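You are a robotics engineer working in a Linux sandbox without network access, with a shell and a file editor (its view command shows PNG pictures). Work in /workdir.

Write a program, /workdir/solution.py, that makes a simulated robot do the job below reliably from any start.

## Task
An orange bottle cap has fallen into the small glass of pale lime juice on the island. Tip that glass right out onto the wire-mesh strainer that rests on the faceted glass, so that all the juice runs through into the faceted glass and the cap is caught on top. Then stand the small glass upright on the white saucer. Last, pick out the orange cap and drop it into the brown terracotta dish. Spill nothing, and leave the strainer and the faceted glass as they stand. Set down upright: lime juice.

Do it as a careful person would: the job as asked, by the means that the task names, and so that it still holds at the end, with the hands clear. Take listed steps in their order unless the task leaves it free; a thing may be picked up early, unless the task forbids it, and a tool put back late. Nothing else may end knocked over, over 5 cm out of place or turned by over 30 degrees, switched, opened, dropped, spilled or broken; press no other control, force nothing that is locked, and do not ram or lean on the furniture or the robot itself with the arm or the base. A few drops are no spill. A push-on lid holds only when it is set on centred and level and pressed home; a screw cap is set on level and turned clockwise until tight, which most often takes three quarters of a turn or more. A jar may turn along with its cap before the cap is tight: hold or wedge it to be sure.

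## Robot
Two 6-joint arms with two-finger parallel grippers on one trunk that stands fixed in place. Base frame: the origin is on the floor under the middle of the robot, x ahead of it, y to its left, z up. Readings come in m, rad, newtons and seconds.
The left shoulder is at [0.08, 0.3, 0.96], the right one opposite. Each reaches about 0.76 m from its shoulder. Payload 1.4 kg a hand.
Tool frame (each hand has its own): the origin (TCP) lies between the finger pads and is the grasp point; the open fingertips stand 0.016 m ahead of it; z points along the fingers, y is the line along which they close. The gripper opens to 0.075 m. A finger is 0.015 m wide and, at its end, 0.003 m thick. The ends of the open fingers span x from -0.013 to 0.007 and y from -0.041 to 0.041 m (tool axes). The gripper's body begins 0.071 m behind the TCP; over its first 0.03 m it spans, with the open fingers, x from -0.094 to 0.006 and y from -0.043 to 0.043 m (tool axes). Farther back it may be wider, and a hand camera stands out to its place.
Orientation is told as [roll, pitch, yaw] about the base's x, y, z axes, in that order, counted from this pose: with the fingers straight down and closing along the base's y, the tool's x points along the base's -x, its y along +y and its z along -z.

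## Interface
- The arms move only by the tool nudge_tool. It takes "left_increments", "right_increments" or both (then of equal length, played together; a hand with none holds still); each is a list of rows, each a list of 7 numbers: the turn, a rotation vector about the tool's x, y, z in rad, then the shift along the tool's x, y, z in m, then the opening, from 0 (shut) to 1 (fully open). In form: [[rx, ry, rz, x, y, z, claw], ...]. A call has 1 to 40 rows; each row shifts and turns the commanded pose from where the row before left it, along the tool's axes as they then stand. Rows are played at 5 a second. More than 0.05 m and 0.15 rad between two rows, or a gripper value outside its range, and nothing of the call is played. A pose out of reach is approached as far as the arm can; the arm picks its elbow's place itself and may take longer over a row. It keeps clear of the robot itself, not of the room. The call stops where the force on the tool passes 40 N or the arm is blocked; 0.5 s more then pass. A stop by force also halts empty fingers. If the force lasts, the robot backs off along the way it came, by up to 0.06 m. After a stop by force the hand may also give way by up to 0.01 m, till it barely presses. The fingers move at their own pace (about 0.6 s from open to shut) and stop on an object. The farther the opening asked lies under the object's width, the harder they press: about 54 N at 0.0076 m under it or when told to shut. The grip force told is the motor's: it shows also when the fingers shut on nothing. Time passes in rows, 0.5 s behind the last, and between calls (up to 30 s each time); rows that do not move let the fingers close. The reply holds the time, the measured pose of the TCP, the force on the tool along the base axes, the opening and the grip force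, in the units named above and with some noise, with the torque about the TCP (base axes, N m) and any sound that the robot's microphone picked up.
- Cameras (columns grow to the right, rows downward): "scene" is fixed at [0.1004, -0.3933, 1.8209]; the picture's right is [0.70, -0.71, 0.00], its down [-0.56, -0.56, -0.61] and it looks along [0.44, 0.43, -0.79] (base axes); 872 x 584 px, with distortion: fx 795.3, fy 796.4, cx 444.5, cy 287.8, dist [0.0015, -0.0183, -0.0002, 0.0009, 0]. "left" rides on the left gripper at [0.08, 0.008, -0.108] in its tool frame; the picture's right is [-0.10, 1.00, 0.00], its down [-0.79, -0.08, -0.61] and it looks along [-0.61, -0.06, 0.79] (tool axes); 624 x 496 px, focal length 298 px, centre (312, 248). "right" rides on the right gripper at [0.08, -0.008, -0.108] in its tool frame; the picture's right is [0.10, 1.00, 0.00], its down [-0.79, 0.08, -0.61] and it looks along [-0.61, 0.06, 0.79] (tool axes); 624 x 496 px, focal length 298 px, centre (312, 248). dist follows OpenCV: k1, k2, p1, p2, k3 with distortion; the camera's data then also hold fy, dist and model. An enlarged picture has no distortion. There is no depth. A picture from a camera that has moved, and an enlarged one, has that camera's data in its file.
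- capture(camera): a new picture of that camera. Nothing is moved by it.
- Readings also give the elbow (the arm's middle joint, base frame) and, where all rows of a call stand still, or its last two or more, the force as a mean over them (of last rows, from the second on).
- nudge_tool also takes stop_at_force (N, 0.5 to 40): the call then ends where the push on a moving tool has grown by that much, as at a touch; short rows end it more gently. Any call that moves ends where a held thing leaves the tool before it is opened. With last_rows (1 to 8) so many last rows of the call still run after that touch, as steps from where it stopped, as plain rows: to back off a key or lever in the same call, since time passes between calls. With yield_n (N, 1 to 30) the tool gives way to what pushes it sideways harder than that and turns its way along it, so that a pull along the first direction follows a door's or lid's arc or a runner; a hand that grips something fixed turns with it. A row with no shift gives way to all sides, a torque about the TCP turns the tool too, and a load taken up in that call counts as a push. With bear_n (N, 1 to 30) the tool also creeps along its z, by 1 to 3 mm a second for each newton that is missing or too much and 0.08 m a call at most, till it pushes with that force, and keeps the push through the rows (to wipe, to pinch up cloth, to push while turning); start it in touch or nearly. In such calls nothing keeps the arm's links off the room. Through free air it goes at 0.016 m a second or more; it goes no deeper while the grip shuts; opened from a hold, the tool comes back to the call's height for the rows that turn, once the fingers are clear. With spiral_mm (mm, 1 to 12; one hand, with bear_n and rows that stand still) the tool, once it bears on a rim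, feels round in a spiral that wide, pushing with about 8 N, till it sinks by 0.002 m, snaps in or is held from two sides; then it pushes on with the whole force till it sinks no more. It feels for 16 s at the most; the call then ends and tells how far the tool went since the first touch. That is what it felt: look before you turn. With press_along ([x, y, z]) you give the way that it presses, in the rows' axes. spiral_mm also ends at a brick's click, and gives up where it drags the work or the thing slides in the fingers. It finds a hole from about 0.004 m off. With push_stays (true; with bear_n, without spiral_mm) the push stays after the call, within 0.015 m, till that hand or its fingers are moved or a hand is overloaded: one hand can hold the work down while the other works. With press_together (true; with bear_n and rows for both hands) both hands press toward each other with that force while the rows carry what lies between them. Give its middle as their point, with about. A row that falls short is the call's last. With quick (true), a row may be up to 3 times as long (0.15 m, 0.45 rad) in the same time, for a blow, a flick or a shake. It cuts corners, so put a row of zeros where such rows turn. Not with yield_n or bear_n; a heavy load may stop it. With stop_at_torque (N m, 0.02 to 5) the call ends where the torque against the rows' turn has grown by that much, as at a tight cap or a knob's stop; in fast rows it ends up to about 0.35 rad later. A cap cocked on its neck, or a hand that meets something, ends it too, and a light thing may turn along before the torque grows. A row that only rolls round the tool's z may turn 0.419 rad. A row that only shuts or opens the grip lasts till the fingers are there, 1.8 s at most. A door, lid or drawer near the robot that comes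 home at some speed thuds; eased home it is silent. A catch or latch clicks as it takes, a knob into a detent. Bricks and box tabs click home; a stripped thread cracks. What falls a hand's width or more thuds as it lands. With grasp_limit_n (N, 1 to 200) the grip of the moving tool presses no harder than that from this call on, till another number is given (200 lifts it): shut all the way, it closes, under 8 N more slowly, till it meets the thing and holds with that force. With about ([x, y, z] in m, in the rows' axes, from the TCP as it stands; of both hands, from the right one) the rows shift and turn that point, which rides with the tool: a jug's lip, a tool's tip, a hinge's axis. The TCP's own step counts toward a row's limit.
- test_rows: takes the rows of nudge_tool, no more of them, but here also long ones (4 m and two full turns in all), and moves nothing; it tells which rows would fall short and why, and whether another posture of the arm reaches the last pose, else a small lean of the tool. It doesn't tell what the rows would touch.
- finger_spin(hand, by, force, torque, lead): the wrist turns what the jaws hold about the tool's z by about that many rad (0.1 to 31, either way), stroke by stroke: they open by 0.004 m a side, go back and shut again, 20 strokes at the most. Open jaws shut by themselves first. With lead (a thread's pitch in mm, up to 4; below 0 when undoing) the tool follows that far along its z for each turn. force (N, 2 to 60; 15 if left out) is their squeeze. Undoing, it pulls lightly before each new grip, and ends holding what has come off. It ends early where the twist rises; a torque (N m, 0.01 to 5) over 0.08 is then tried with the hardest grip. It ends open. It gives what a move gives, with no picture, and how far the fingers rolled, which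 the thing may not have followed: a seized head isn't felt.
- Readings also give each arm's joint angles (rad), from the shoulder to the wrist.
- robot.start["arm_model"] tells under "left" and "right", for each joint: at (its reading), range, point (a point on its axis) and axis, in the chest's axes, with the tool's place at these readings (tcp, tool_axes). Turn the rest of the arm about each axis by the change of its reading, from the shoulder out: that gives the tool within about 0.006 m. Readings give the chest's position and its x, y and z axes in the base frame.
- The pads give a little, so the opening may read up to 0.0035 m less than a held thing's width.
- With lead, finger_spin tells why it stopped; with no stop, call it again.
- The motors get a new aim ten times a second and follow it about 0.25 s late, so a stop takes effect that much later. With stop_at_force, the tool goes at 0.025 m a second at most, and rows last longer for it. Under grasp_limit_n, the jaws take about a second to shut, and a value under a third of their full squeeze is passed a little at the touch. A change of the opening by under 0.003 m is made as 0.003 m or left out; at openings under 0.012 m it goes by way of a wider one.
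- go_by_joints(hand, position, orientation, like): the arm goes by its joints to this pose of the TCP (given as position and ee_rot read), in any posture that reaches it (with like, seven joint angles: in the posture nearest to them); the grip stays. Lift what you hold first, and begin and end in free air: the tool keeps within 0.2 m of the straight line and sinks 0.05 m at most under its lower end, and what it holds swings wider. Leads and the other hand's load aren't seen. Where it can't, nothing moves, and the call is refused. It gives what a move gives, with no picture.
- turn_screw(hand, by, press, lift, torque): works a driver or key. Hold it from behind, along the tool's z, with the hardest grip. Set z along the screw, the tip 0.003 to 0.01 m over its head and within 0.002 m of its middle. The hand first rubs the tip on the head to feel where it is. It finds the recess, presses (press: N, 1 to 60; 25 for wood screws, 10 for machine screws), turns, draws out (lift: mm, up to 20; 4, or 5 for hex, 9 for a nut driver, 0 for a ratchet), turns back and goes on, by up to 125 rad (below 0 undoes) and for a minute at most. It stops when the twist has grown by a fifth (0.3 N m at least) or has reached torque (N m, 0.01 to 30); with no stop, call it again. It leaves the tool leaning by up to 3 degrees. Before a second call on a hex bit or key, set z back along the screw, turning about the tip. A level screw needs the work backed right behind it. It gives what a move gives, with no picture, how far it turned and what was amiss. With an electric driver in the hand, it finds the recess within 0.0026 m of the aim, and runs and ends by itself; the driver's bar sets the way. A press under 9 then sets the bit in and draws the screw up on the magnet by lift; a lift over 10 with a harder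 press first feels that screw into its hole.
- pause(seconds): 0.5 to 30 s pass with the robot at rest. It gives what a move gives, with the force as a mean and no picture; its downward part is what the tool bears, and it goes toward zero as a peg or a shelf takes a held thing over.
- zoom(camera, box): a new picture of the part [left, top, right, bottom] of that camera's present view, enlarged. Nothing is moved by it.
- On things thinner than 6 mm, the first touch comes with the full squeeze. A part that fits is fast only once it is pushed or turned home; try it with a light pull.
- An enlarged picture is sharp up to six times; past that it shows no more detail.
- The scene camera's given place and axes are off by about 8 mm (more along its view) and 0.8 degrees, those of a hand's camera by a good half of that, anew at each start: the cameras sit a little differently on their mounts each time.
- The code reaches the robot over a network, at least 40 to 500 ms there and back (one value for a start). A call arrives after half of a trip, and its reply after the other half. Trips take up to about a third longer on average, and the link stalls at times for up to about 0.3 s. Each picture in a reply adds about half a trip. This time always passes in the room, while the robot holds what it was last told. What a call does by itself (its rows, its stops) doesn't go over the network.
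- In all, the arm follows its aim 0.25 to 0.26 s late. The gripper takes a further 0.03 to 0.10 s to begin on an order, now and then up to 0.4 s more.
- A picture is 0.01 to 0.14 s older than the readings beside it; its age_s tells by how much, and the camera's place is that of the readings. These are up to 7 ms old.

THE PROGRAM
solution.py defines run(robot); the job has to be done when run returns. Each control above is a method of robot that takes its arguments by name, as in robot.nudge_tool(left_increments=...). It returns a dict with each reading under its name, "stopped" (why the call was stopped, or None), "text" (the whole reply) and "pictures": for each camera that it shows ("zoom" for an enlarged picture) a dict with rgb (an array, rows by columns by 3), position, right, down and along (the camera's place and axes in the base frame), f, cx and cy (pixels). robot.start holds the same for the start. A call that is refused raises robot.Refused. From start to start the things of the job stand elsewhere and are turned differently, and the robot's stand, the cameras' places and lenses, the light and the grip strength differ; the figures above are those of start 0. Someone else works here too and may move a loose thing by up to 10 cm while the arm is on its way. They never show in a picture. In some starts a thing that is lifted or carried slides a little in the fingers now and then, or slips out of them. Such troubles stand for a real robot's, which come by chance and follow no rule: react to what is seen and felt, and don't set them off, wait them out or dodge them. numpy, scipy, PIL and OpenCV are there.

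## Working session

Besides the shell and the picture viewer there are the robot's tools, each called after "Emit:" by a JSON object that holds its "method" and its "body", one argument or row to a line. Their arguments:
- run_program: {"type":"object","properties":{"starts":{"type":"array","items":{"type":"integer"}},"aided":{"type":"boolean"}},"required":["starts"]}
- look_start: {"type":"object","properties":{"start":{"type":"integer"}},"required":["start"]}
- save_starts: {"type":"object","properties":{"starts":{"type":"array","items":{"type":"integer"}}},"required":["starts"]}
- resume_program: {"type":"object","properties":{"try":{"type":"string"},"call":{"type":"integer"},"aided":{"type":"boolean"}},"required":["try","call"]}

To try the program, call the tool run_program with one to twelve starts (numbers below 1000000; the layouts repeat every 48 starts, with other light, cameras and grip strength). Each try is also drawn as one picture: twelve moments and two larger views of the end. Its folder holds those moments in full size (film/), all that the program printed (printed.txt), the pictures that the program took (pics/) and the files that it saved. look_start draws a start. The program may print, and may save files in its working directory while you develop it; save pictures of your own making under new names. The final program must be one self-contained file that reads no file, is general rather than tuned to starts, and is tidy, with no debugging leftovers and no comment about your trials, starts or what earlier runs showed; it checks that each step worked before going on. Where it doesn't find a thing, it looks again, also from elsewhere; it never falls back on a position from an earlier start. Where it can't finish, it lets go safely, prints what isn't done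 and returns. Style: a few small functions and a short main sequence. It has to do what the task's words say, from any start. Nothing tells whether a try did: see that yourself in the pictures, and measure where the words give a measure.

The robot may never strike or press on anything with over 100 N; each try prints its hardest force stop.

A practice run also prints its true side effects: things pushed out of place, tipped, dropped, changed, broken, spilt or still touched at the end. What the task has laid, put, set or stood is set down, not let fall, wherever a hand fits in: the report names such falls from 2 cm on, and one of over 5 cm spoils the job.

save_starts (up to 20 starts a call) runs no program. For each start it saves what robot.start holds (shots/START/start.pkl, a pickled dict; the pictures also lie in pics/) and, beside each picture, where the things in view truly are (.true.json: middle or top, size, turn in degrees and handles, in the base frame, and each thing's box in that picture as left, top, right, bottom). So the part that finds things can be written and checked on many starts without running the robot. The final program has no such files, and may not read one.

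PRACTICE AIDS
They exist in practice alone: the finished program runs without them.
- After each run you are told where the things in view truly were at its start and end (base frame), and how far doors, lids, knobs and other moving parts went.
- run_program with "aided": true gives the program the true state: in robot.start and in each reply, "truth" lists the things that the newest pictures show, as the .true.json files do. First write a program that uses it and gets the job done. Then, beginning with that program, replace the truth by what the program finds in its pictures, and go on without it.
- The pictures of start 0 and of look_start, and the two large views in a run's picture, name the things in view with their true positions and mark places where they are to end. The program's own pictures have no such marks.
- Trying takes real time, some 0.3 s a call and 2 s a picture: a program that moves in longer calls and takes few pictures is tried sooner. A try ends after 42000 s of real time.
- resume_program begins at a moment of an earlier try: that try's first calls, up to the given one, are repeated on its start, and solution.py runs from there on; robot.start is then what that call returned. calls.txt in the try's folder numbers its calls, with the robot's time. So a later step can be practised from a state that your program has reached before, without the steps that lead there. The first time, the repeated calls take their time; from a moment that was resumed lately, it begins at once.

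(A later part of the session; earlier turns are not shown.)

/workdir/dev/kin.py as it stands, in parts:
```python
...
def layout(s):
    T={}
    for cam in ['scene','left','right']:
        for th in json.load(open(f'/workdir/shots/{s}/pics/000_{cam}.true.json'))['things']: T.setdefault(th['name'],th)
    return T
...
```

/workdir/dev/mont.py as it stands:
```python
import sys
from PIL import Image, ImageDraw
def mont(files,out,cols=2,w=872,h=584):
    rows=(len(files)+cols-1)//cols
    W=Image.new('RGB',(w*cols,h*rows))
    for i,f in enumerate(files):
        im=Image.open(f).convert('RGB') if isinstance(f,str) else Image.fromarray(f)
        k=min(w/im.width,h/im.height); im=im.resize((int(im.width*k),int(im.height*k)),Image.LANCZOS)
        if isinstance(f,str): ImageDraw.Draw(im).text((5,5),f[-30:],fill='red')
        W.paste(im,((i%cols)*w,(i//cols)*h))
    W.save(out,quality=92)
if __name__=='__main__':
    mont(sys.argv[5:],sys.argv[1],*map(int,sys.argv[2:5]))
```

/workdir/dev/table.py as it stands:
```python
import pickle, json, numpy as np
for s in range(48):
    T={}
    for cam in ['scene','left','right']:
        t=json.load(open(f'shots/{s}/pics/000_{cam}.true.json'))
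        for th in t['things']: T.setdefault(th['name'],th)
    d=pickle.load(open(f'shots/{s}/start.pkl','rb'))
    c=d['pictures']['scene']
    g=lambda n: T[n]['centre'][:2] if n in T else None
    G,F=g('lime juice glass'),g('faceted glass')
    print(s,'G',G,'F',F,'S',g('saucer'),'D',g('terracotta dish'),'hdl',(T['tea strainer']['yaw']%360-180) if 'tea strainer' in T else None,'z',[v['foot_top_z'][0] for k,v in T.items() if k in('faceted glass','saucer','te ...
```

View /workdir/start0/pics/000_scene.png

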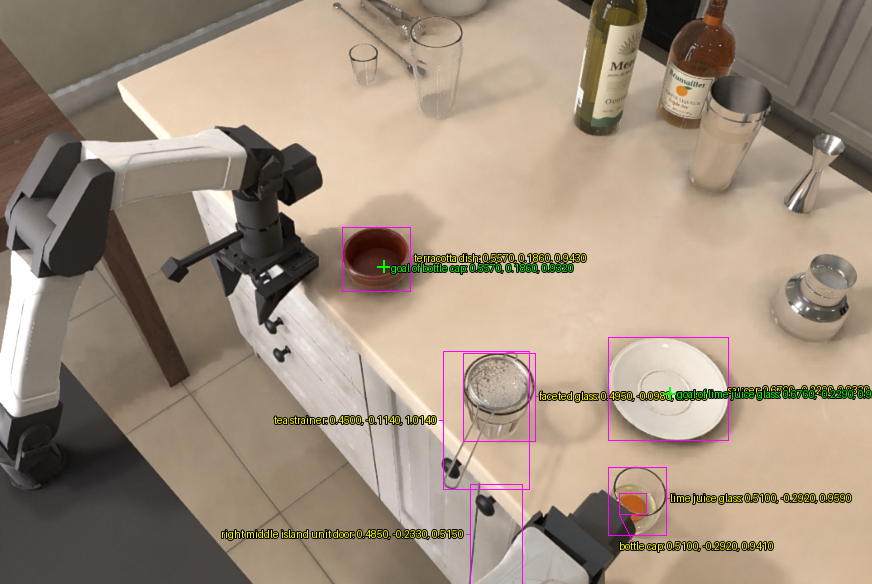

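```bash
cd /workdir; python dev/table.py; cat dev/fit2.py; ls runs/007_start0 runs/007_start0/pics; cat shots/0/pics/000_scene.true.json | head -c 3000
```

```text
0 G [0.51, -0.292] F [0.495, -0.098] S [0.676, -0.229] D [0.557, 0.186] hdl -160.0 z [0.923] dGF 0.195 (584, 872) 0.3059 0.399 []
1 G [0.538, -0.262] F [0.601, -0.04] S [0.717, -0.362] D [0.645, 0.131] hdl 52.0 z [0.914] dGF 0.231 (584, 872) 0.3057 0.3969 []
2 G [0.527, -0.22] F [0.657, -0.013] S [0.694, -0.176] D [0.514, 0.2] hdl None z [0.917] dGF 0.244 (584, 872) 0.306 0.3061 []
3 G [0.49, -0.249] F [0.493, -0.134] S [0.664, -0.144] D [0.559, 0.127] hdl 87.0 z [0.923] dGF 0.115 (584, 872) 0.3067 0.2366 []
4 G [0.463, -0.22] F [0.429, 0.024] S [0.607, -0.333] D [0.437, 0.164] hdl 20.0 z [0.92] dGF 0.246 (584, 872) 0.306 0.3057 []
5 G [0.438, -0.275] F [0.451, 0.036] S [0.592, -0.351] D [0.451, 0.223] hdl -110.0 z [0.925] dGF 0.311 (584, 872) 0.2374 0.3054 []
6 G [0.544, -0.189] F [0.512, -0.057] S [0.722, -0.321] D [0.642, 0.199] hdl -23.0 z [0.922] dGF 0.136 (584, 872) 0.3057 0.3058 []
7 G [0.556, -0.275] F [0.571, -0.023] S [0.683, -0.237] D [0.618, 0.17] hdl -12.0 z [0.921] dGF 0.252 (584, 872) 0.3981 0.3022 []
8 G [0.534, -0.251] F [0.608, -0.048] S [0.706, -0.238] D [0.614, 0.23] hdl 111.0 z [0.927] dGF 0.216 (584, 872) 0.3059 0.306 []
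9 G [0.532, -0.257] F [0.564, -0.164] S [0.702, -0.33] D [0.633, 0.253] hdl 37.0 z [0.921] dGF 0.098 (584, 872) 0.304 0.3021 []
10 G [0.573, -0.271] F [0.529, -0.035] S [0.745, -0.223] D [0.642, 0.201] hdl 1.0 z [0.914] dGF 0.24 (584, 872) 0.3964 0.3977 []
11 G [0.463, -0.283] F [0.554, -0.049] S [0.624, -0.391] D [0.606, 0.182] hdl -78.0 z [0.922] dGF 0.251 (584, 872) 0.3018 0.3061 []
12 G [0.437, -0.125] F [0.447, 0.203] S None D [0.6, 0.169] hdl 136.0 z [0.918] dGF 0.328 (584, 872) 0.2415 0.3056 []
13 G [0.411, -0.111] F [0.468, 0.029] S [0.569, -0.212] D [0.534, 0.24] hdl 114.0 z [0.929] dGF 0.151 (584, 872) 0.2363 0.3068 []
14 G [0.483, -0.259] F [0.459, -0.004] S [0.627, -0.319] D [0.609, 0.098] hdl -15.0 z [0.914] dGF 0.256 (584, 872) 0.3056 0.3053 []
15 G [0.517, -0.14] F [0.527, 0.037] S [0.682, -0.226] D [0.604, 0.229] hdl -103.0 z [0.917] dGF 0.177 (584, 872) 0.3058 0.3064 []
16 G [0.471, -0.253] F [0.424, -0.114] S [0.643, -0.221] D [0.531, 0.136] hdl -152.0 z [0.912] dGF 0.147 (584, 872) 0.3058 0.2371 ['shot glass']
17 G [0.546, -0.28] F [0.52, -0.093] S [0.693, -0.382] D [0.517, 0.242] hdl -72.0 z [0.911] dGF 0.189 (584, 872) 0.3985 0.3065 []
18 G [0.537, -0.298] F [0.484, -0.053] S [0.697, -0.336] D [0.453, 0.208] hdl -66.0 z [0.929] dGF 0.251 (584, 872) 0.308 0.3003 []
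19 G [0.563, -0.258] F [0.53, 0.085] S [0.708, -0.237] D [0.665, 0.082] hdl 161.0 z [0.926] dGF 0.345 (584, 872) 0.3959 0.3072 []
20 G [0.521, -0.304] F [0.578, -0.166] S [0.682, -0.388] D [0.656, 0.04] hdl 108.0 z [0.922] dGF 0.149 (584, 872) 0.3055 0.3058 []
21 G [0.425, -0.171] F [0.445, -0.021] S None D [0.539, 0.235] hdl 167.0 z [0.914] dGF 0.151 (584, 872) 0.2363 0.3059 []
22 G [0.444, -0.228] F [0.536, -0.006] S None D [0.518, 0.277] hdl 105.0 z [0.929] dGF 0.24 (584, 872) 0.2368 0.3058 []
23 G [0.415, -0.145] F [0.393, 0.166] S None D [0.514, 0.162] hdl 116.0 z [0.913] dGF 0.312 (584, 872) 0.2348 0.3128 []
24 G [0.544, -0.176] F [0.664, 0.045] S [0.692, -0.155] D [0.544, 0.293] hdl None z [0.918] dGF 0.251 (584, 872) 0.3066 0.3062 []
25 G [0.533, -0.183] F [0.529, -0.051] S [0.697, -0.251] D [0.647, 0.168] hdl 153.0 z [0.923] dGF 0.132 (584, 872) 0.3086 0.3974 []
26 G [0.566, -0.125] F [0.651, 0.14] S [0.725, -0.262] D [0.565, 0.341] hdl 57.0 z [0.913] dGF 0.278 (584, 872) 0.3971 0.3963 []
27 G [0.479, -0.2] F [0.43, 0.097] S [0.639, -0.264] D [0.582, 0.113] hdl 142.0 z [0.919] dGF 0.301 (584, 872) 0.3063 0.2988 []
28 G [0.567, -0.148] F [0.663, 0.021] S [0.7, -0.274] D [0.58, 0.177] hdl 148.0 z [0.923] dGF 0.194 (584, 872) 0.3972 0.3046 []
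29 G [0.543, -0.256] F [0.558, 0.092] S [0.711, -0.242] D [0.723, 0.165] hdl 24.0 z [0.915] dGF 0.348 (584, 872) 0.3067 0.3974 []
30 G [0.47, -0.232] F [0.419, 0.053] S [0.645, -0.252] D [0.439, 0.243] hdl 63.0 z [0.919] dGF 0.29 (584, 872) 0.3081 0.2951 []
31 G [0.536, -0.225] F [0.498, -0.045] S [0.699, -0.171] D [0.593, 0.257] hdl 84.0 z [0.924] dGF 0.184 (584, 872) 0.3057 0.3078 []
32 G [0.547, -0.231] F [0.505, -0.029] S [0.684, -0.139] D [0.526, 0.284] hdl 31.0 z [0.917] dGF 0.206 (584, 872) 0.3065 0.3048 []
33 G [0.515, -0.296] F [0.639, -0.163] S [0.656, -0.34] D [0.606, 0.208] hdl -158.0 z [0.917] dGF 0.182 (584, 872) 0.3038 0.3937 []
34 G [0.519, -0.22] F [0.485, -0.025] S [0.664, -0.142] D [0.641, 0.176] hdl -8.0 z [0.93] dGF 0.198 (584, 872) 0.3068 0.3058 []
35 G [0.43, -0.24] F [0.517, -0.099] S [0.579, -0.3] D [0.536, 0.227] hdl None z [0.928] dGF 0.166 (584, 872) 0.2359 0.3052 ['pint glass']
36 G [0.441, -0.3] F [0.45, -0.129] S [0.627, -0.266] D [0.545, 0.025] hdl 160.0 z [0.929] dGF 0.171 (584, 872) 0.2375 0.306 []
37 G [0.521, -0.231] F [0.57, 0.025] S [0.651, -0.195] D [0.484, 0.215] hdl 1.0 z [0.918] dGF 0.261 (584, 872) 0.3084 0.3072 []
38 G [0.57, -0.204] F [0.586, 0.096] S [0.712, -0.334] D [0.623, 0.239] hdl -63.0 z [0.915] dGF 0.3 (584, 872) 0.3938 0.399 []
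39 G [0.546, -0.235] F [0.631, -0.018] S [0.729, -0.244] D [0.581, 0.218] hdl -85.0 z [0.914] dGF 0.233 (584, 872) 0.3933 0.3071 []
40 G [0.535, -0.131] F [0.576, 0.08] S [0.663, -0.207] D [0.523, 0.245] hdl -42.0 z [0.916] dGF 0.215 (584, 872) 0.3077 0.3029 []
41 G [0.542, -0.271] F [0.622, -0.045] S [0.691, -0.364] D [0.627, 0.159] hdl 131.0 z [0.925] dGF 0.24 (584, 872) 0.3063 0.3063 []
42 G [0.556, -0.183] F [0.525, 0.102] S [0.699, -0.256] D [0.529, 0.3] hdl -32.0 z [0.926] dGF 0.287 (584, 872) 0.3046 0.3068 []
43 G [0.556, -0.198] F [0.68, 0.01] S [0.713, -0.307] D [0.534, 0.312] hdl -84.0 z [0.917] dGF 0.242 (584, 872) 0.3978 0.303 []
44 G [0.44, -0.337] F [0.588, -0.159] S [0.493, -0.538] D [0.749, 0.053] hdl None z [0.917] dGF 0.231 (584, 872) 0.1806 0.3958 ['lime half']
45 G [0.446, -0.213] F [0.48, -0.033] S [0.63, -0.259] D [0.53, 0.253] hdl 91.0 z [0.916] dGF 0.183 (584, 872) 0.2998 0.236 []
46 G [0.62, -0.208] F [0.575, -0.027] S [0.781, -0.248] D [0.645, 0.327] hdl 16.0 z [0.919] dGF 0.187 (584, 872) 0.3967 0.3965 []
47 G [0.454, -0.272] F [0.524, -0.127] S [0.601, -0.348] D [0.545, 0.114] hdl None z [0.916] dGF 0.161 (584, 872) 0.2506 0.3055 []
from fit1 import *
def data(s):
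    L=pickle.load(open(f'../runs/006_start{s}/log.pkl','rb'))
    D=[]; qp=None; sg=np.zeros(6); grp=0; wp=None
    for t,r in L:
        if t=='pose':
            p=np.array(r['right_position']);R=ori(r['right_ee_rot']); g=truth(r)['lime juice glass']
            ax=axes(p,R)
            if qp is not None: sg=np.clip(sg+(ax[0]-qp)/0.01,-1,1)
            qp=ax[0]; w=r['right_width']
            if wp is not None and abs(w-wp)>0.00015: grp+=1
            wp=w
            D.append((p,R,np.array(g['centre']),g['tilt'],*ax,sg.copy(),grp))
    return D
def design(D,terms):
    X=[];Y=[]; ng=D[-1][-1]+1
    for p,R,c,tilt,q,A,P,tau,sg,grp in D:
        ax=R@[-np.cos(0.58),0,-np.sin(0.58)]; h=np.cross([0,0,1],ax); h/=np.linalg.norm(h)
        J=np.r_[np.cross(A,c-P).T*1000*np.pi/180,[A@h]]
        G=np.zeros((4,5*ng)); G[:3,5*grp:5*grp+3]=R; G[3,5*grp+3:5*grp+5]=(h@R)[:2]
        t=dict(off=J,tau=J*tau,sgn=J*np.tanh(tau/0.03),dir=J*sg,gain=J*q,tr=np.eye(4)[:,:3],rot=np.r_[np.cross(np.eye(3)[:2],c-P[0]).T*17.45,[h[:2]]],sin=J*np.sin(q),cos=J*np.cos(q))
        X.append(np.concatenate([t[k] for k in terms]+[G],1)); Y.append([*((c-p)*1000),tilt-np.degrees(np.arccos(ax[2]))])
    return np.concatenate(X),np.ravel(Y)
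for s in (11,18,31,10):
    D=data(s)[1:]; print(s,D[-1][-1])
    for terms in (['off'],['off','tr'],['off','tr','dir'],['off','tr','dir','tau'],['off','tr','dir','gain'],['off','tr','dir','rot'],['off','tr','dir','sgn']):
        X,Y=design(D,terms); x=np.linalg.solve(X.T@X+0.003*np.eye(X.shape[1]),X.T@Y)
        print('  ',terms[-1],(X@x-Y).reshape(-1,4).std(0).round(2),x[:6].round(1),x[6:9].round(0),x[9:-5*(D[-1][-1]+1)].round(2))
runs/007_start0:
calls.txt
film
film.png
log.pkl
pics
printed.txt
solution.py

runs/007_start0/pics:
000_left.json
000_left.png
000_right.json
000_right.png
000_scene.json
000_scene.png
004_scene.json
004_scene.png
005_zoom.json
005_zoom.png
006_zoom.json
006_zoom.png
007_zoom.json
007_zoom.png
008_zoom.json
008_zoom.png
010_left.json
010_left.png
013_left.json
013_left.png
015_left.json
015_left.png
018_left.json
018_left.png
022_left.json
022_left.png
024_left.json
024_left.png
030_right.json
030_right.png
032_right.json
032_right.png
035_right.json
035_right.png
037_right.json
037_right.png
041_right.json
041_right.png
043_right.json
043_right.png
047_right.json
047_right.png
049_right.json
049_right.png
{"time_s": 0.0, "things": [{"name": "lime juice glass", "centre": [0.51, -0.292, 0.959], "size": [0.059, 0.058, 0.072], "yaw": -95.0, "tilt": 0, "foot_top_z": [0.923, 0.995], "box": [608, 467, 666, 535]}, {"name": "faceted glass", "centre": [0.495, -0.098, 0.968], "size": [0.084, 0.082, 0.09], "yaw": 80.0, "tilt": 0, "foot_top_z": [0.923, 1.013], "box": [463, 353, 535, 441]}, {"name": "salt saucer", "top": [0.676, -0.229, 0.929], "size": [0.07, 0.07], "yaw": -148.0}, {"name": "bottle cap", "centre": [0.51, -0.292, 0.941], "size": [0.032, 0.031, 0.024], "yaw": -95.0, "tilt": 0, "foot_top_z": [0.929, 0.952], "box": [619, 493, 646, 514]}, {"name":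 "terracotta dish", "centre": [0.557, 0.186, 0.943], "size": [0.094, 0.092, 0.039], "yaw": 131.0, "tilt": 0, "foot_top_z": [0.923, 0.962], "box": [342, 227, 410, 291]}, {"name": "tea strainer", "centre": [0.45, -0.114, 1.014], "size": [0.184, 0.065, 0.047], "yaw": 20.0, "tilt": 14, "foot_top_z": [0.969, 1.059], "handles": [[0.411, -0.128, 1.015]], "box": [443, 351, 529, 489]}, {"name": "saucer", "centre": [0.676, -0.229, 0.933], "size": [0.15, 0.148, 0.02], "yaw": -148.0, "tilt": 0, "foot_top_z": [0.923, 0.943], "box": [608, 337, 728, 440]}, {"name": "top left island unit drawer", "centre": [0.748, 0.47, 0.786], "handles": [[0.518, 0.491, 0.803]], "moves": "slides", "axis": [-1.0, 0.09, 0.0], "now": 0.0, "shut_open": [0.0, 0.475]}, {"name": "right middle island unit door", "centre": [0.485, -0.233, 0.515], "handles": [[0.462, -0.123, 0.754]], "moves": "turns", "axis": [0.0, 0.0, 1.0], "pivot": [0.463, -0.375, 0.514], "now": 0.0, "shut_open": [0.0, 108.0], "box": [470, 484, 522, 587]}]}
```

```bash
cd /workdir/dev; cat > v0.py <<'E'
import pickle,sys
from mont import mont
L=pickle.load(open(f'../runs/007_start{sys.argv[1]}/log.pkl','rb'))['log']
print([(e['tag'],e['side']) for e in L])
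mont([e['pic']['rgb'] for e in L[:5]],'m0.jpg',3,654,438)
mont([e['pic']['rgb'] for e in L[5:]],'m1.jpg',4,499,397)
print({k:v for k,v in L[0]['pic'].items() if k!='rgb'}); print({k:v for k,v in L[1]['pic'].items() if k!='rgb'});print({k:v for k,v in L[6]['pic'].items() if k!='rgb'})
E
python v0.py 3
```

```text
[('scene', None), ('faceted glass', None), ('lime juice glass', None), ('salt saucer', None), ('terracotta dish', None), ('v1', 'left'), ('v2', 'left'), ('v2b', 'left'), ('v3', 'left'), ('pick8', 'left'), ('pick0', 'left'), ('v1', 'right'), ('v2', 'right'), ('v2b', 'right'), ('v3', 'right'), ('pick8', 'right'), ('pick0', 'right'), ('pre12', 'right'), ('pre7', 'right')]
{'position': array([0.1778, 0.8588, 1.6023]), 'right': array([-0.9632, -0.2687,  0.    ]), 'down': array([-0.1449,  0.5195, -0.8421]), 'along': array([ 0.2263, -0.8111, -0.5394]), 'f': 588.5, 'cx': 444.5, 'cy': 287.8, 'fy': 589.3, 'dist': array([ 0.0015, -0.0183, -0.0002,  0.0009,  0.    ]), 'model': 'radial', 'age_s': 0.097}
{'position': array([0.1778, 0.8588, 1.6023]), 'right': array([-0.9632, -0.2687,  0.    ]), 'down': array([-0.1449,  0.5195, -0.8421]), 'along': array([ 0.2263, -0.8111, -0.5394]), 'f': 2503.2, 'cx': 516.9, 'cy': 411.8, 'age_s': 0.11}
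{'position': array([0.4172, 0.2851, 1.2438]), 'right': array([ 0.6044, -0.3751,  0.7028]), 'down': array([-0.7658, -0.5167,  0.3828]), 'along': array([ 0.2196, -0.7697, -0.5995]), 'f': 297.8, 'cx': 312.0, 'cy': 248.0, 'age_s': 0.029}
```

View /workdir/dev/m0.jpg

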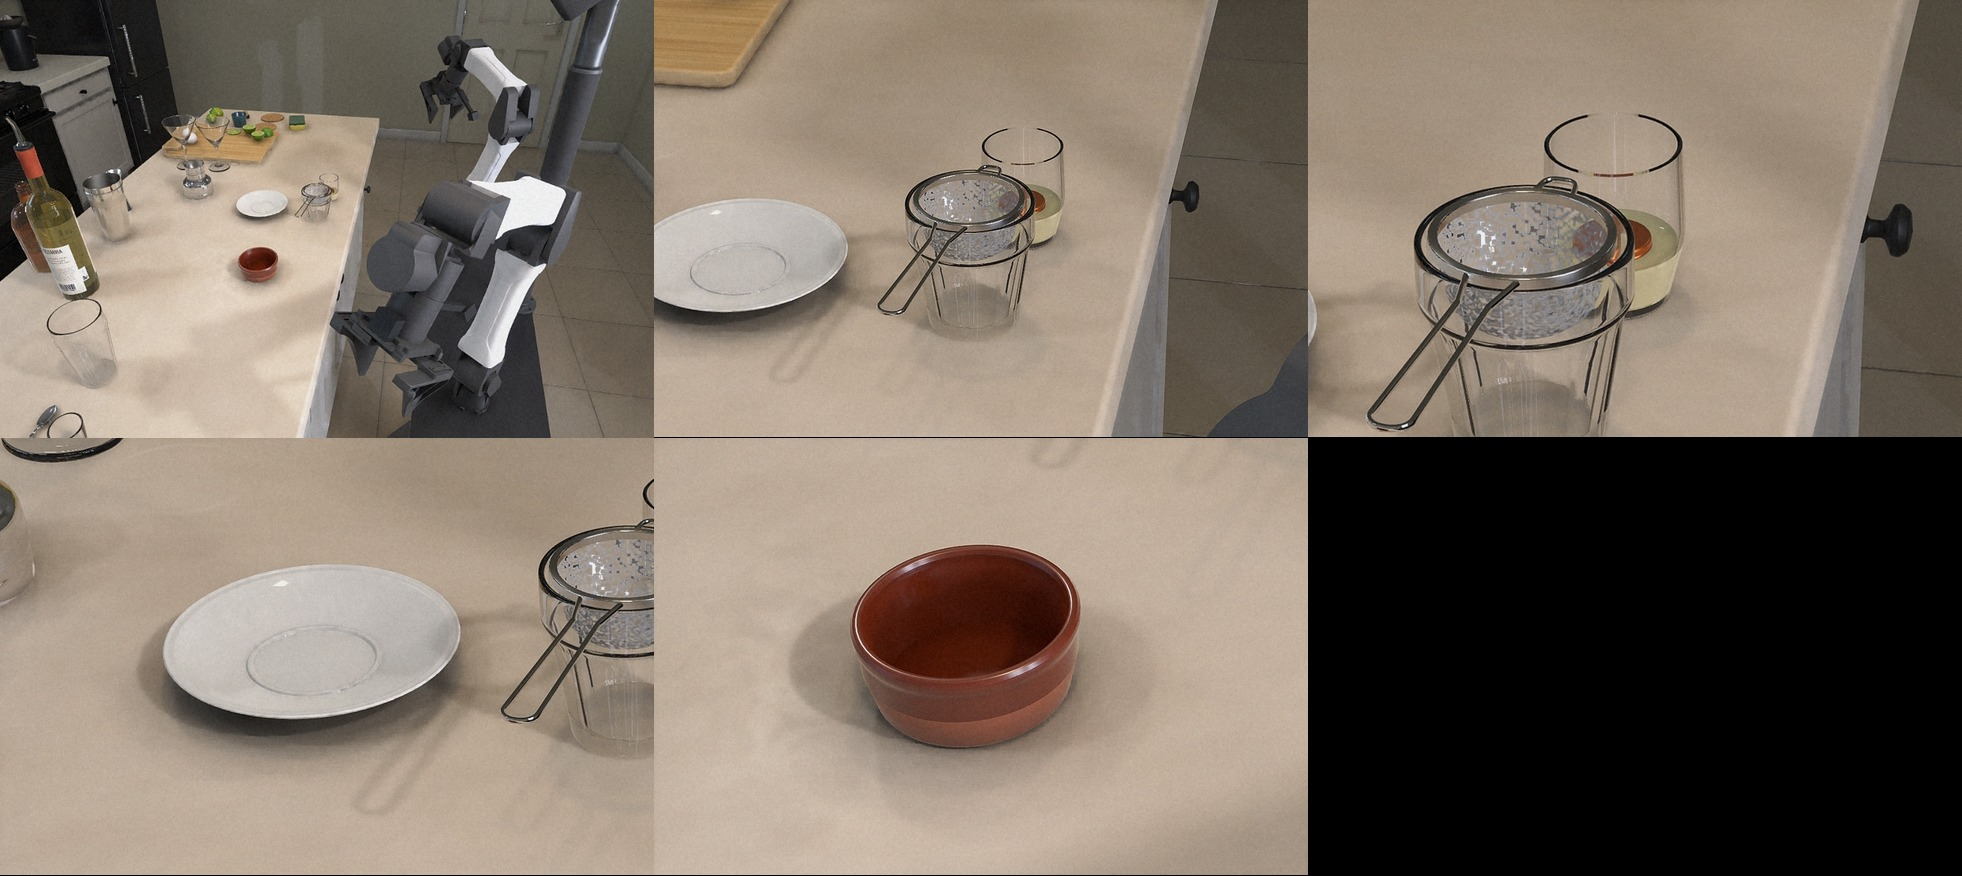

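View /workdir/dev/m1.jpg

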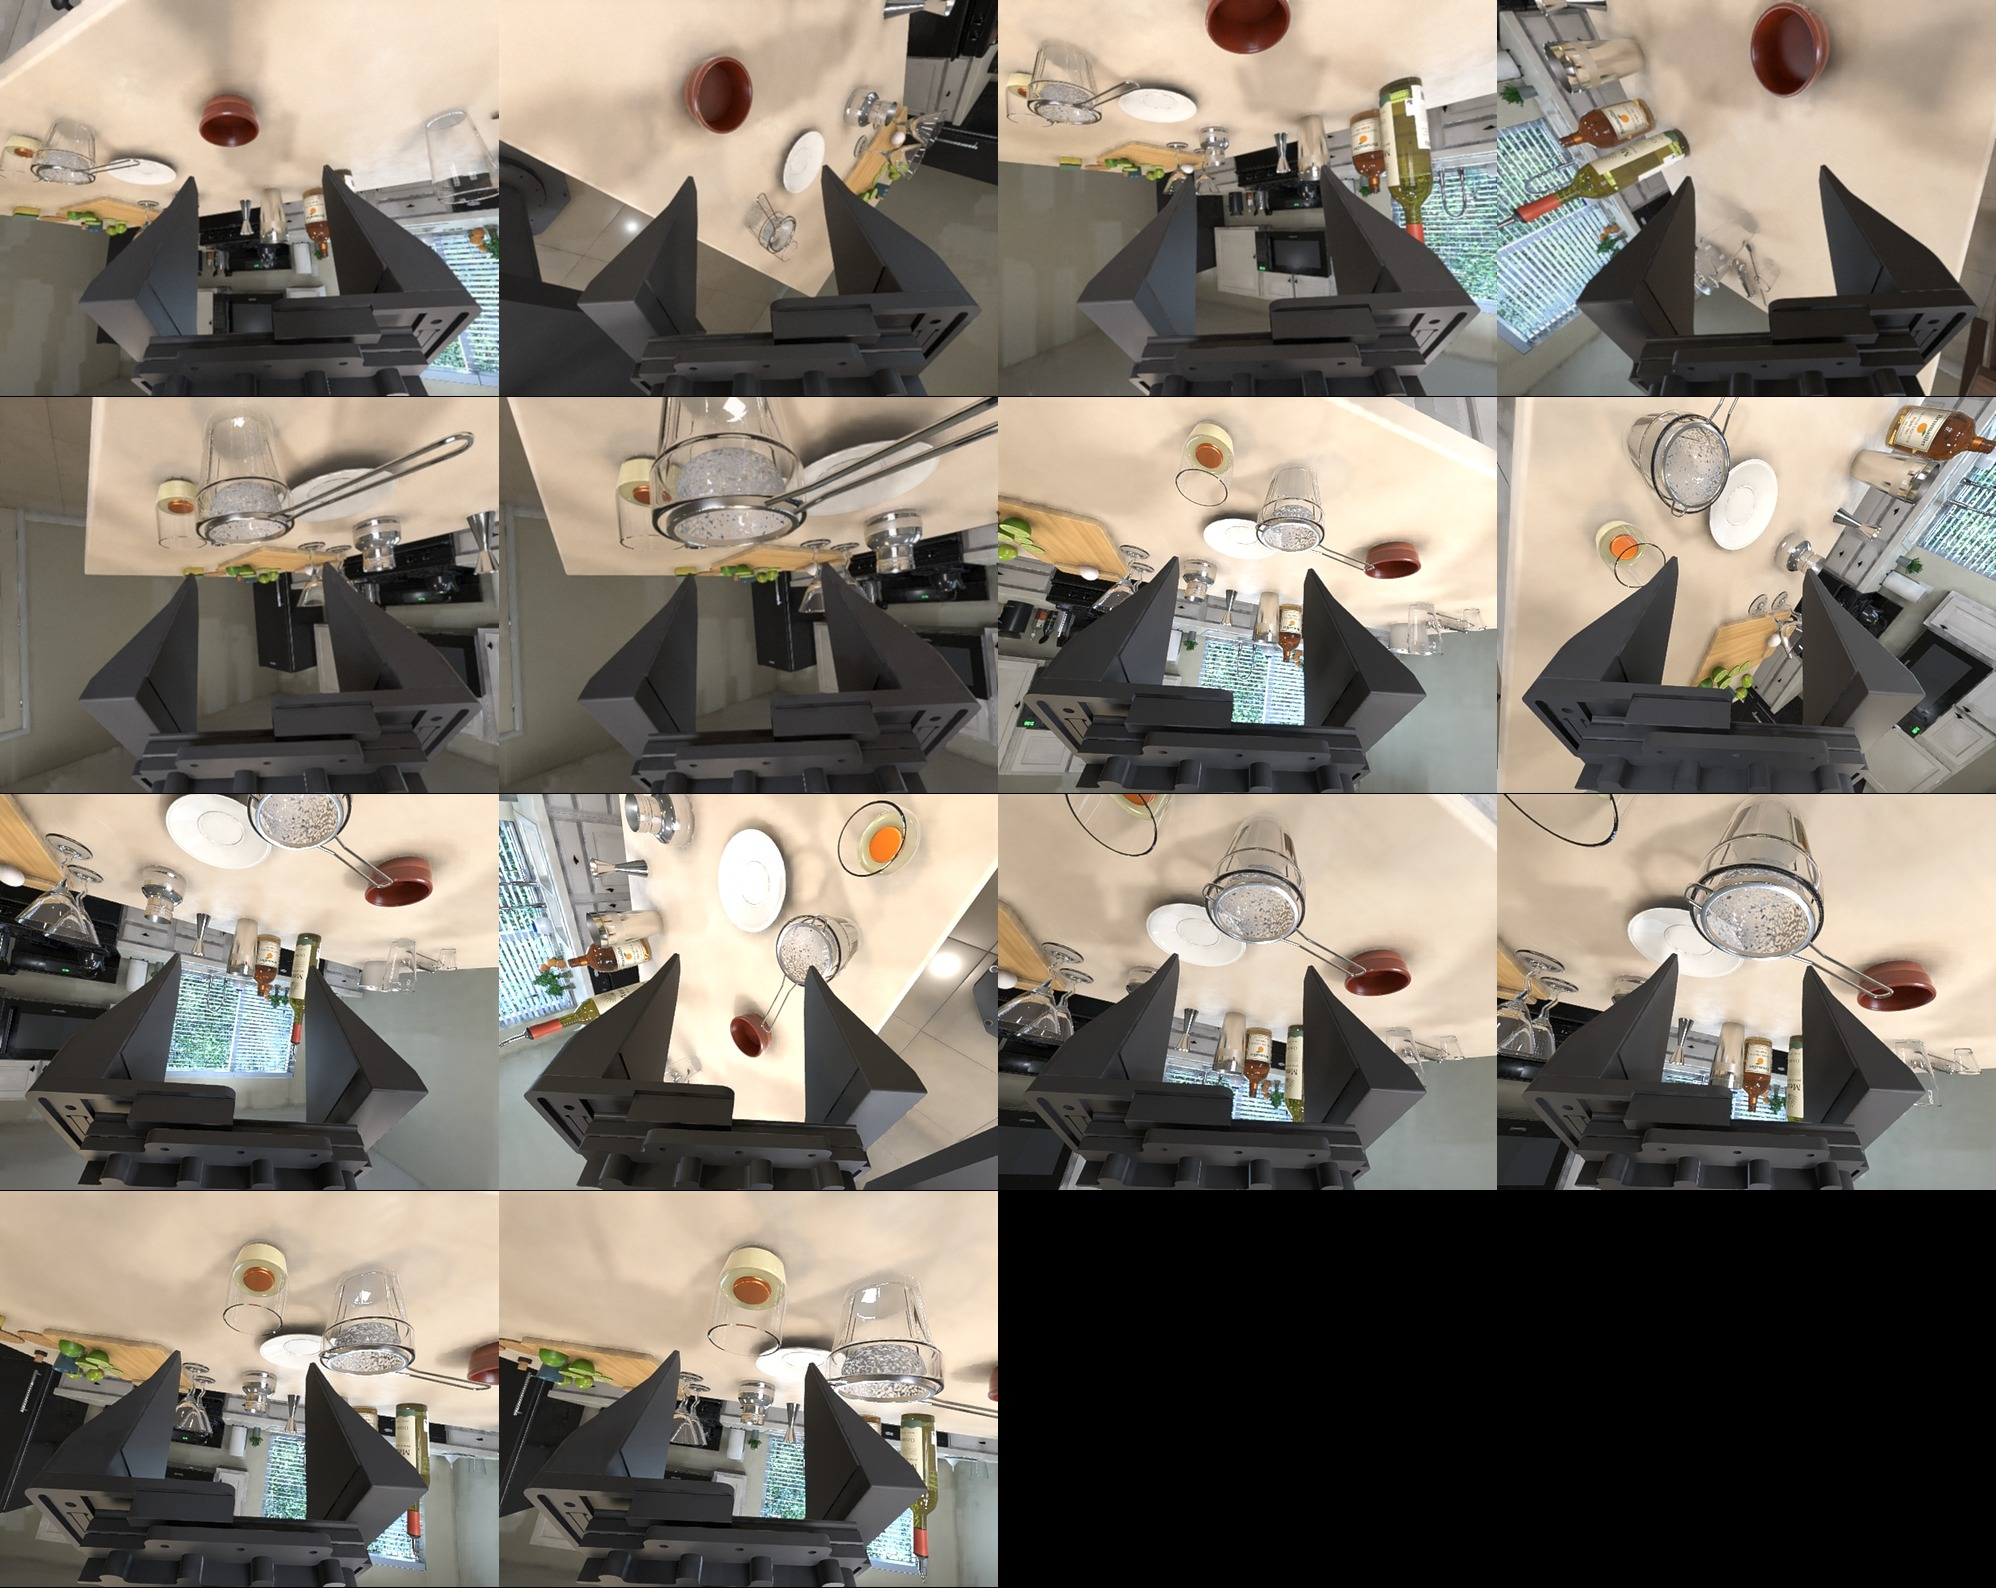

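```bash
cd /workdir/dev; cat > v1.py <<'E'
import pickle,numpy as np
from kin import layout
for s in range(48):
    r=pickle.load(open(f'../shots/{s}/start.pkl','rb')); c=r['pictures']['scene']
    F=np.array(layout(s)['faceted glass']['centre']); d=c['position']-F
    print(s,c['position'].round(2),round(c['f']),'el %.0f az %.0f d %.2f mm/px %.1f'%(np.degrees(np.arcsin(d[2]/np.linalg.norm(d))),np.degrees(np.arctan2(d[1],d[0])),np.linalg.norm(d),1000*np.linalg.norm(d)/c['f']),r['pictures']['right']['f'],r['pictures']['left']['f'],'dist' in r['pictures']['right'], end=' || ' if s%2==0 else '\n')
E
python v1.py
```

```text
0 [ 0.1  -0.39  1.82] 795 el 60 az -143 d 0.99 mm/px 1.2 297.8 297.8 False || 1 [0.11 0.63 2.12] 785 el 54 az 126 d 1.42 mm/px 1.8 297.8 297.8 False
2 [0.08 0.51 1.74] 548 el 45 az 138 d 1.10 mm/px 2.0 297.8 297.8 False || 3 [0.18 0.86 1.6 ] 588 el 31 az 108 d 1.22 mm/px 2.1 297.8 297.8 False
4 [ 0.61 -0.55  1.86] 534 el 56 az -72 d 1.08 mm/px 2.0 297.8 297.8 False || 5 [ 0.96 -0.6   2.15] 743 el 55 az -51 d 1.43 mm/px 1.9 297.8 297.8 False
6 [ 0.1  -0.54  1.77] 606 el 51 az -131 d 1.02 mm/px 1.7 297.8 297.8 False || 7 [0.46 0.63 1.76] 732 el 50 az 100 d 1.04 mm/px 1.4 297.8 297.8 False
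8 [-0.05 -0.56  2.1 ] 795 el 53 az -142 d 1.40 mm/px 1.8 297.8 297.8 False || 9 [ 1.02 -0.45  1.75] 584 el 55 az -32 d 0.96 mm/px 1.6 297.8 297.8 False
10 [0.24 0.55 1.75] 597 el 50 az 116 d 1.03 mm/px 1.7 297.8 297.8 False || 11 [ 0.55 -0.66  1.85] 560 el 55 az -90 d 1.07 mm/px 1.9 297.8 297.8 False
12 [ 0.18 -0.53  1.87] 795 el 49 az -110 d 1.20 mm/px 1.5 297.8 297.8 False || 13 [ 0.35 -0.82  1.65] 740 el 38 az -98 d 1.09 mm/px 1.5 297.8 297.8 False
14 [0.05 0.74 2.03] 795 el 52 az 119 d 1.36 mm/px 1.7 297.8 297.8 False || 15 [ 0.36 -0.66  1.7 ] 717 el 46 az -104 d 1.03 mm/px 1.4 297.8 297.8 False
16 [ 0.78 -0.33  1.89] 600 el 66 az -31 d 1.02 mm/px 1.7 297.8 297.8 False || 17 [0.53 0.54 1.84] 653 el 54 az 89 d 1.09 mm/px 1.7 297.8 297.8 False
18 [ 0.13 -0.77  2.13] 795 el 55 az -117 d 1.40 mm/px 1.8 297.8 297.8 False || 19 [0.69 0.52 1.85] 795 el 62 az 70 d 0.99 mm/px 1.2 297.8 297.8 False
20 [ 0.58 -0.7   1.83] 631 el 58 az -90 d 1.02 mm/px 1.6 297.8 297.8 False || 21 [ 1.01 -0.41  1.7 ] 612 el 47 az -35 d 1.01 mm/px 1.7 297.8 297.8 False
22 [ 0.71 -0.79  1.64] 718 el 40 az -78 d 1.04 mm/px 1.5 297.8 297.8 False || 23 [ 0.04 -0.51  1.84] 496 el 49 az -117 d 1.16 mm/px 2.3 297.8 297.8 False
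24 [ 0.71 -0.49  1.86] 639 el 59 az -85 d 1.04 mm/px 1.6 297.8 297.8 False || 25 [ 0.16 -0.73  2.08] 795 el 55 az -118 d 1.35 mm/px 1.7 297.8 297.8 False
26 [0.25 0.69 1.71] 665 el 48 az 126 d 1.02 mm/px 1.5 297.8 297.8 False || 27 [0.08 0.46 1.77] 795 el 58 az 135 d 0.95 mm/px 1.2 297.8 297.8 False
28 [0.07 0.57 1.67] 540 el 41 az 137 d 1.07 mm/px 2.0 297.8 297.8 False || 29 [ 0.14 -0.45  1.8 ] 563 el 51 az -128 d 1.09 mm/px 1.9 297.8 297.8 False
30 [ 1.01 -0.66  2.02] 734 el 49 az -50 d 1.41 mm/px 1.9 297.8 297.8 False || 31 [ 0.92 -0.28  1.86] 594 el 62 az -28 d 1.01 mm/px 1.7 297.8 297.8 False
32 [ 1.08 -0.1   1.8 ] 641 el 56 az -7 d 1.02 mm/px 1.6 297.8 297.8 False || 33 [ 0.95 -0.62  1.64] 598 el 51 az -56 d 0.88 mm/px 1.5 297.8 297.8 False
34 [ 0.95 -0.59  1.58] 621 el 40 az -51 d 0.95 mm/px 1.5 297.8 297.8 False || 35 [-0.05 -0.42  1.87] 795 el 54 az -151 d 1.10 mm/px 1.4 297.8 297.8 False
36 [-0.01 -0.34  1.89] 655 el 61 az -155 d 1.05 mm/px 1.6 297.8 297.8 False || 37 [ 0.74 -0.42  1.85] 598 el 62 az -70 d 1.00 mm/px 1.7 297.8 297.8 False
38 [ 0.17 -0.5   1.8 ] 608 el 49 az -125 d 1.12 mm/px 1.8 297.8 297.8 False || 39 [ 0.72 -0.51  1.83] 573 el 60 az -79 d 1.00 mm/px 1.7 297.8 297.8 False
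40 [0.1  0.82 1.96] 795 el 48 az 123 d 1.33 mm/px 1.7 297.8 297.8 False || 41 [0.26 0.51 1.83] 778 el 52 az 123 d 1.09 mm/px 1.4 297.8 297.8 False
42 [ 1.03 -0.08  1.87] 615 el 59 az -19 d 1.05 mm/px 1.7 297.8 297.8 False || 43 [ 0.51 -0.55  1.88] 594 el 57 az -107 d 1.09 mm/px 1.8 297.8 297.8 False
44 [ 0.11 -0.71  1.89] 632 el 52 az -131 d 1.18 mm/px 1.9 297.8 297.8 False || 45 [1.07 0.43 1.74] 783 el 46 az 38 d 1.08 mm/px 1.4 297.8 297.8 False
46 [0.15 0.55 1.76] 623 el 48 az 126 d 1.07 mm/px 1.7 297.8 297.8 False || 47 [0.6  0.49 1.86] 795 el 55 az 83 d 1.09 mm/px 1.4 297.8 297.8 False
```

```bash
cd /workdir/dev; cat > v2.py <<'E'
import pickle,sys,numpy as np
from mont import mont
ims=[]
for s in (0,9,14,23,44,45):
    L=pickle.load(open(f'../runs/007_start{s}/log.pkl','rb'))['log']
    ims+= [L[0]['pic']['rgb']]
for s in (0,9,14,23,44,45):
    L=pickle.load(open(f'../runs/007_start{s}/log.pkl','rb'))['log']
    ims+= [L[1]['pic']['rgb'][100:484,150:722]]
mont(ims,'m0.jpg',3,654,438)
E
python v2.py
```

```text
(no output)
```

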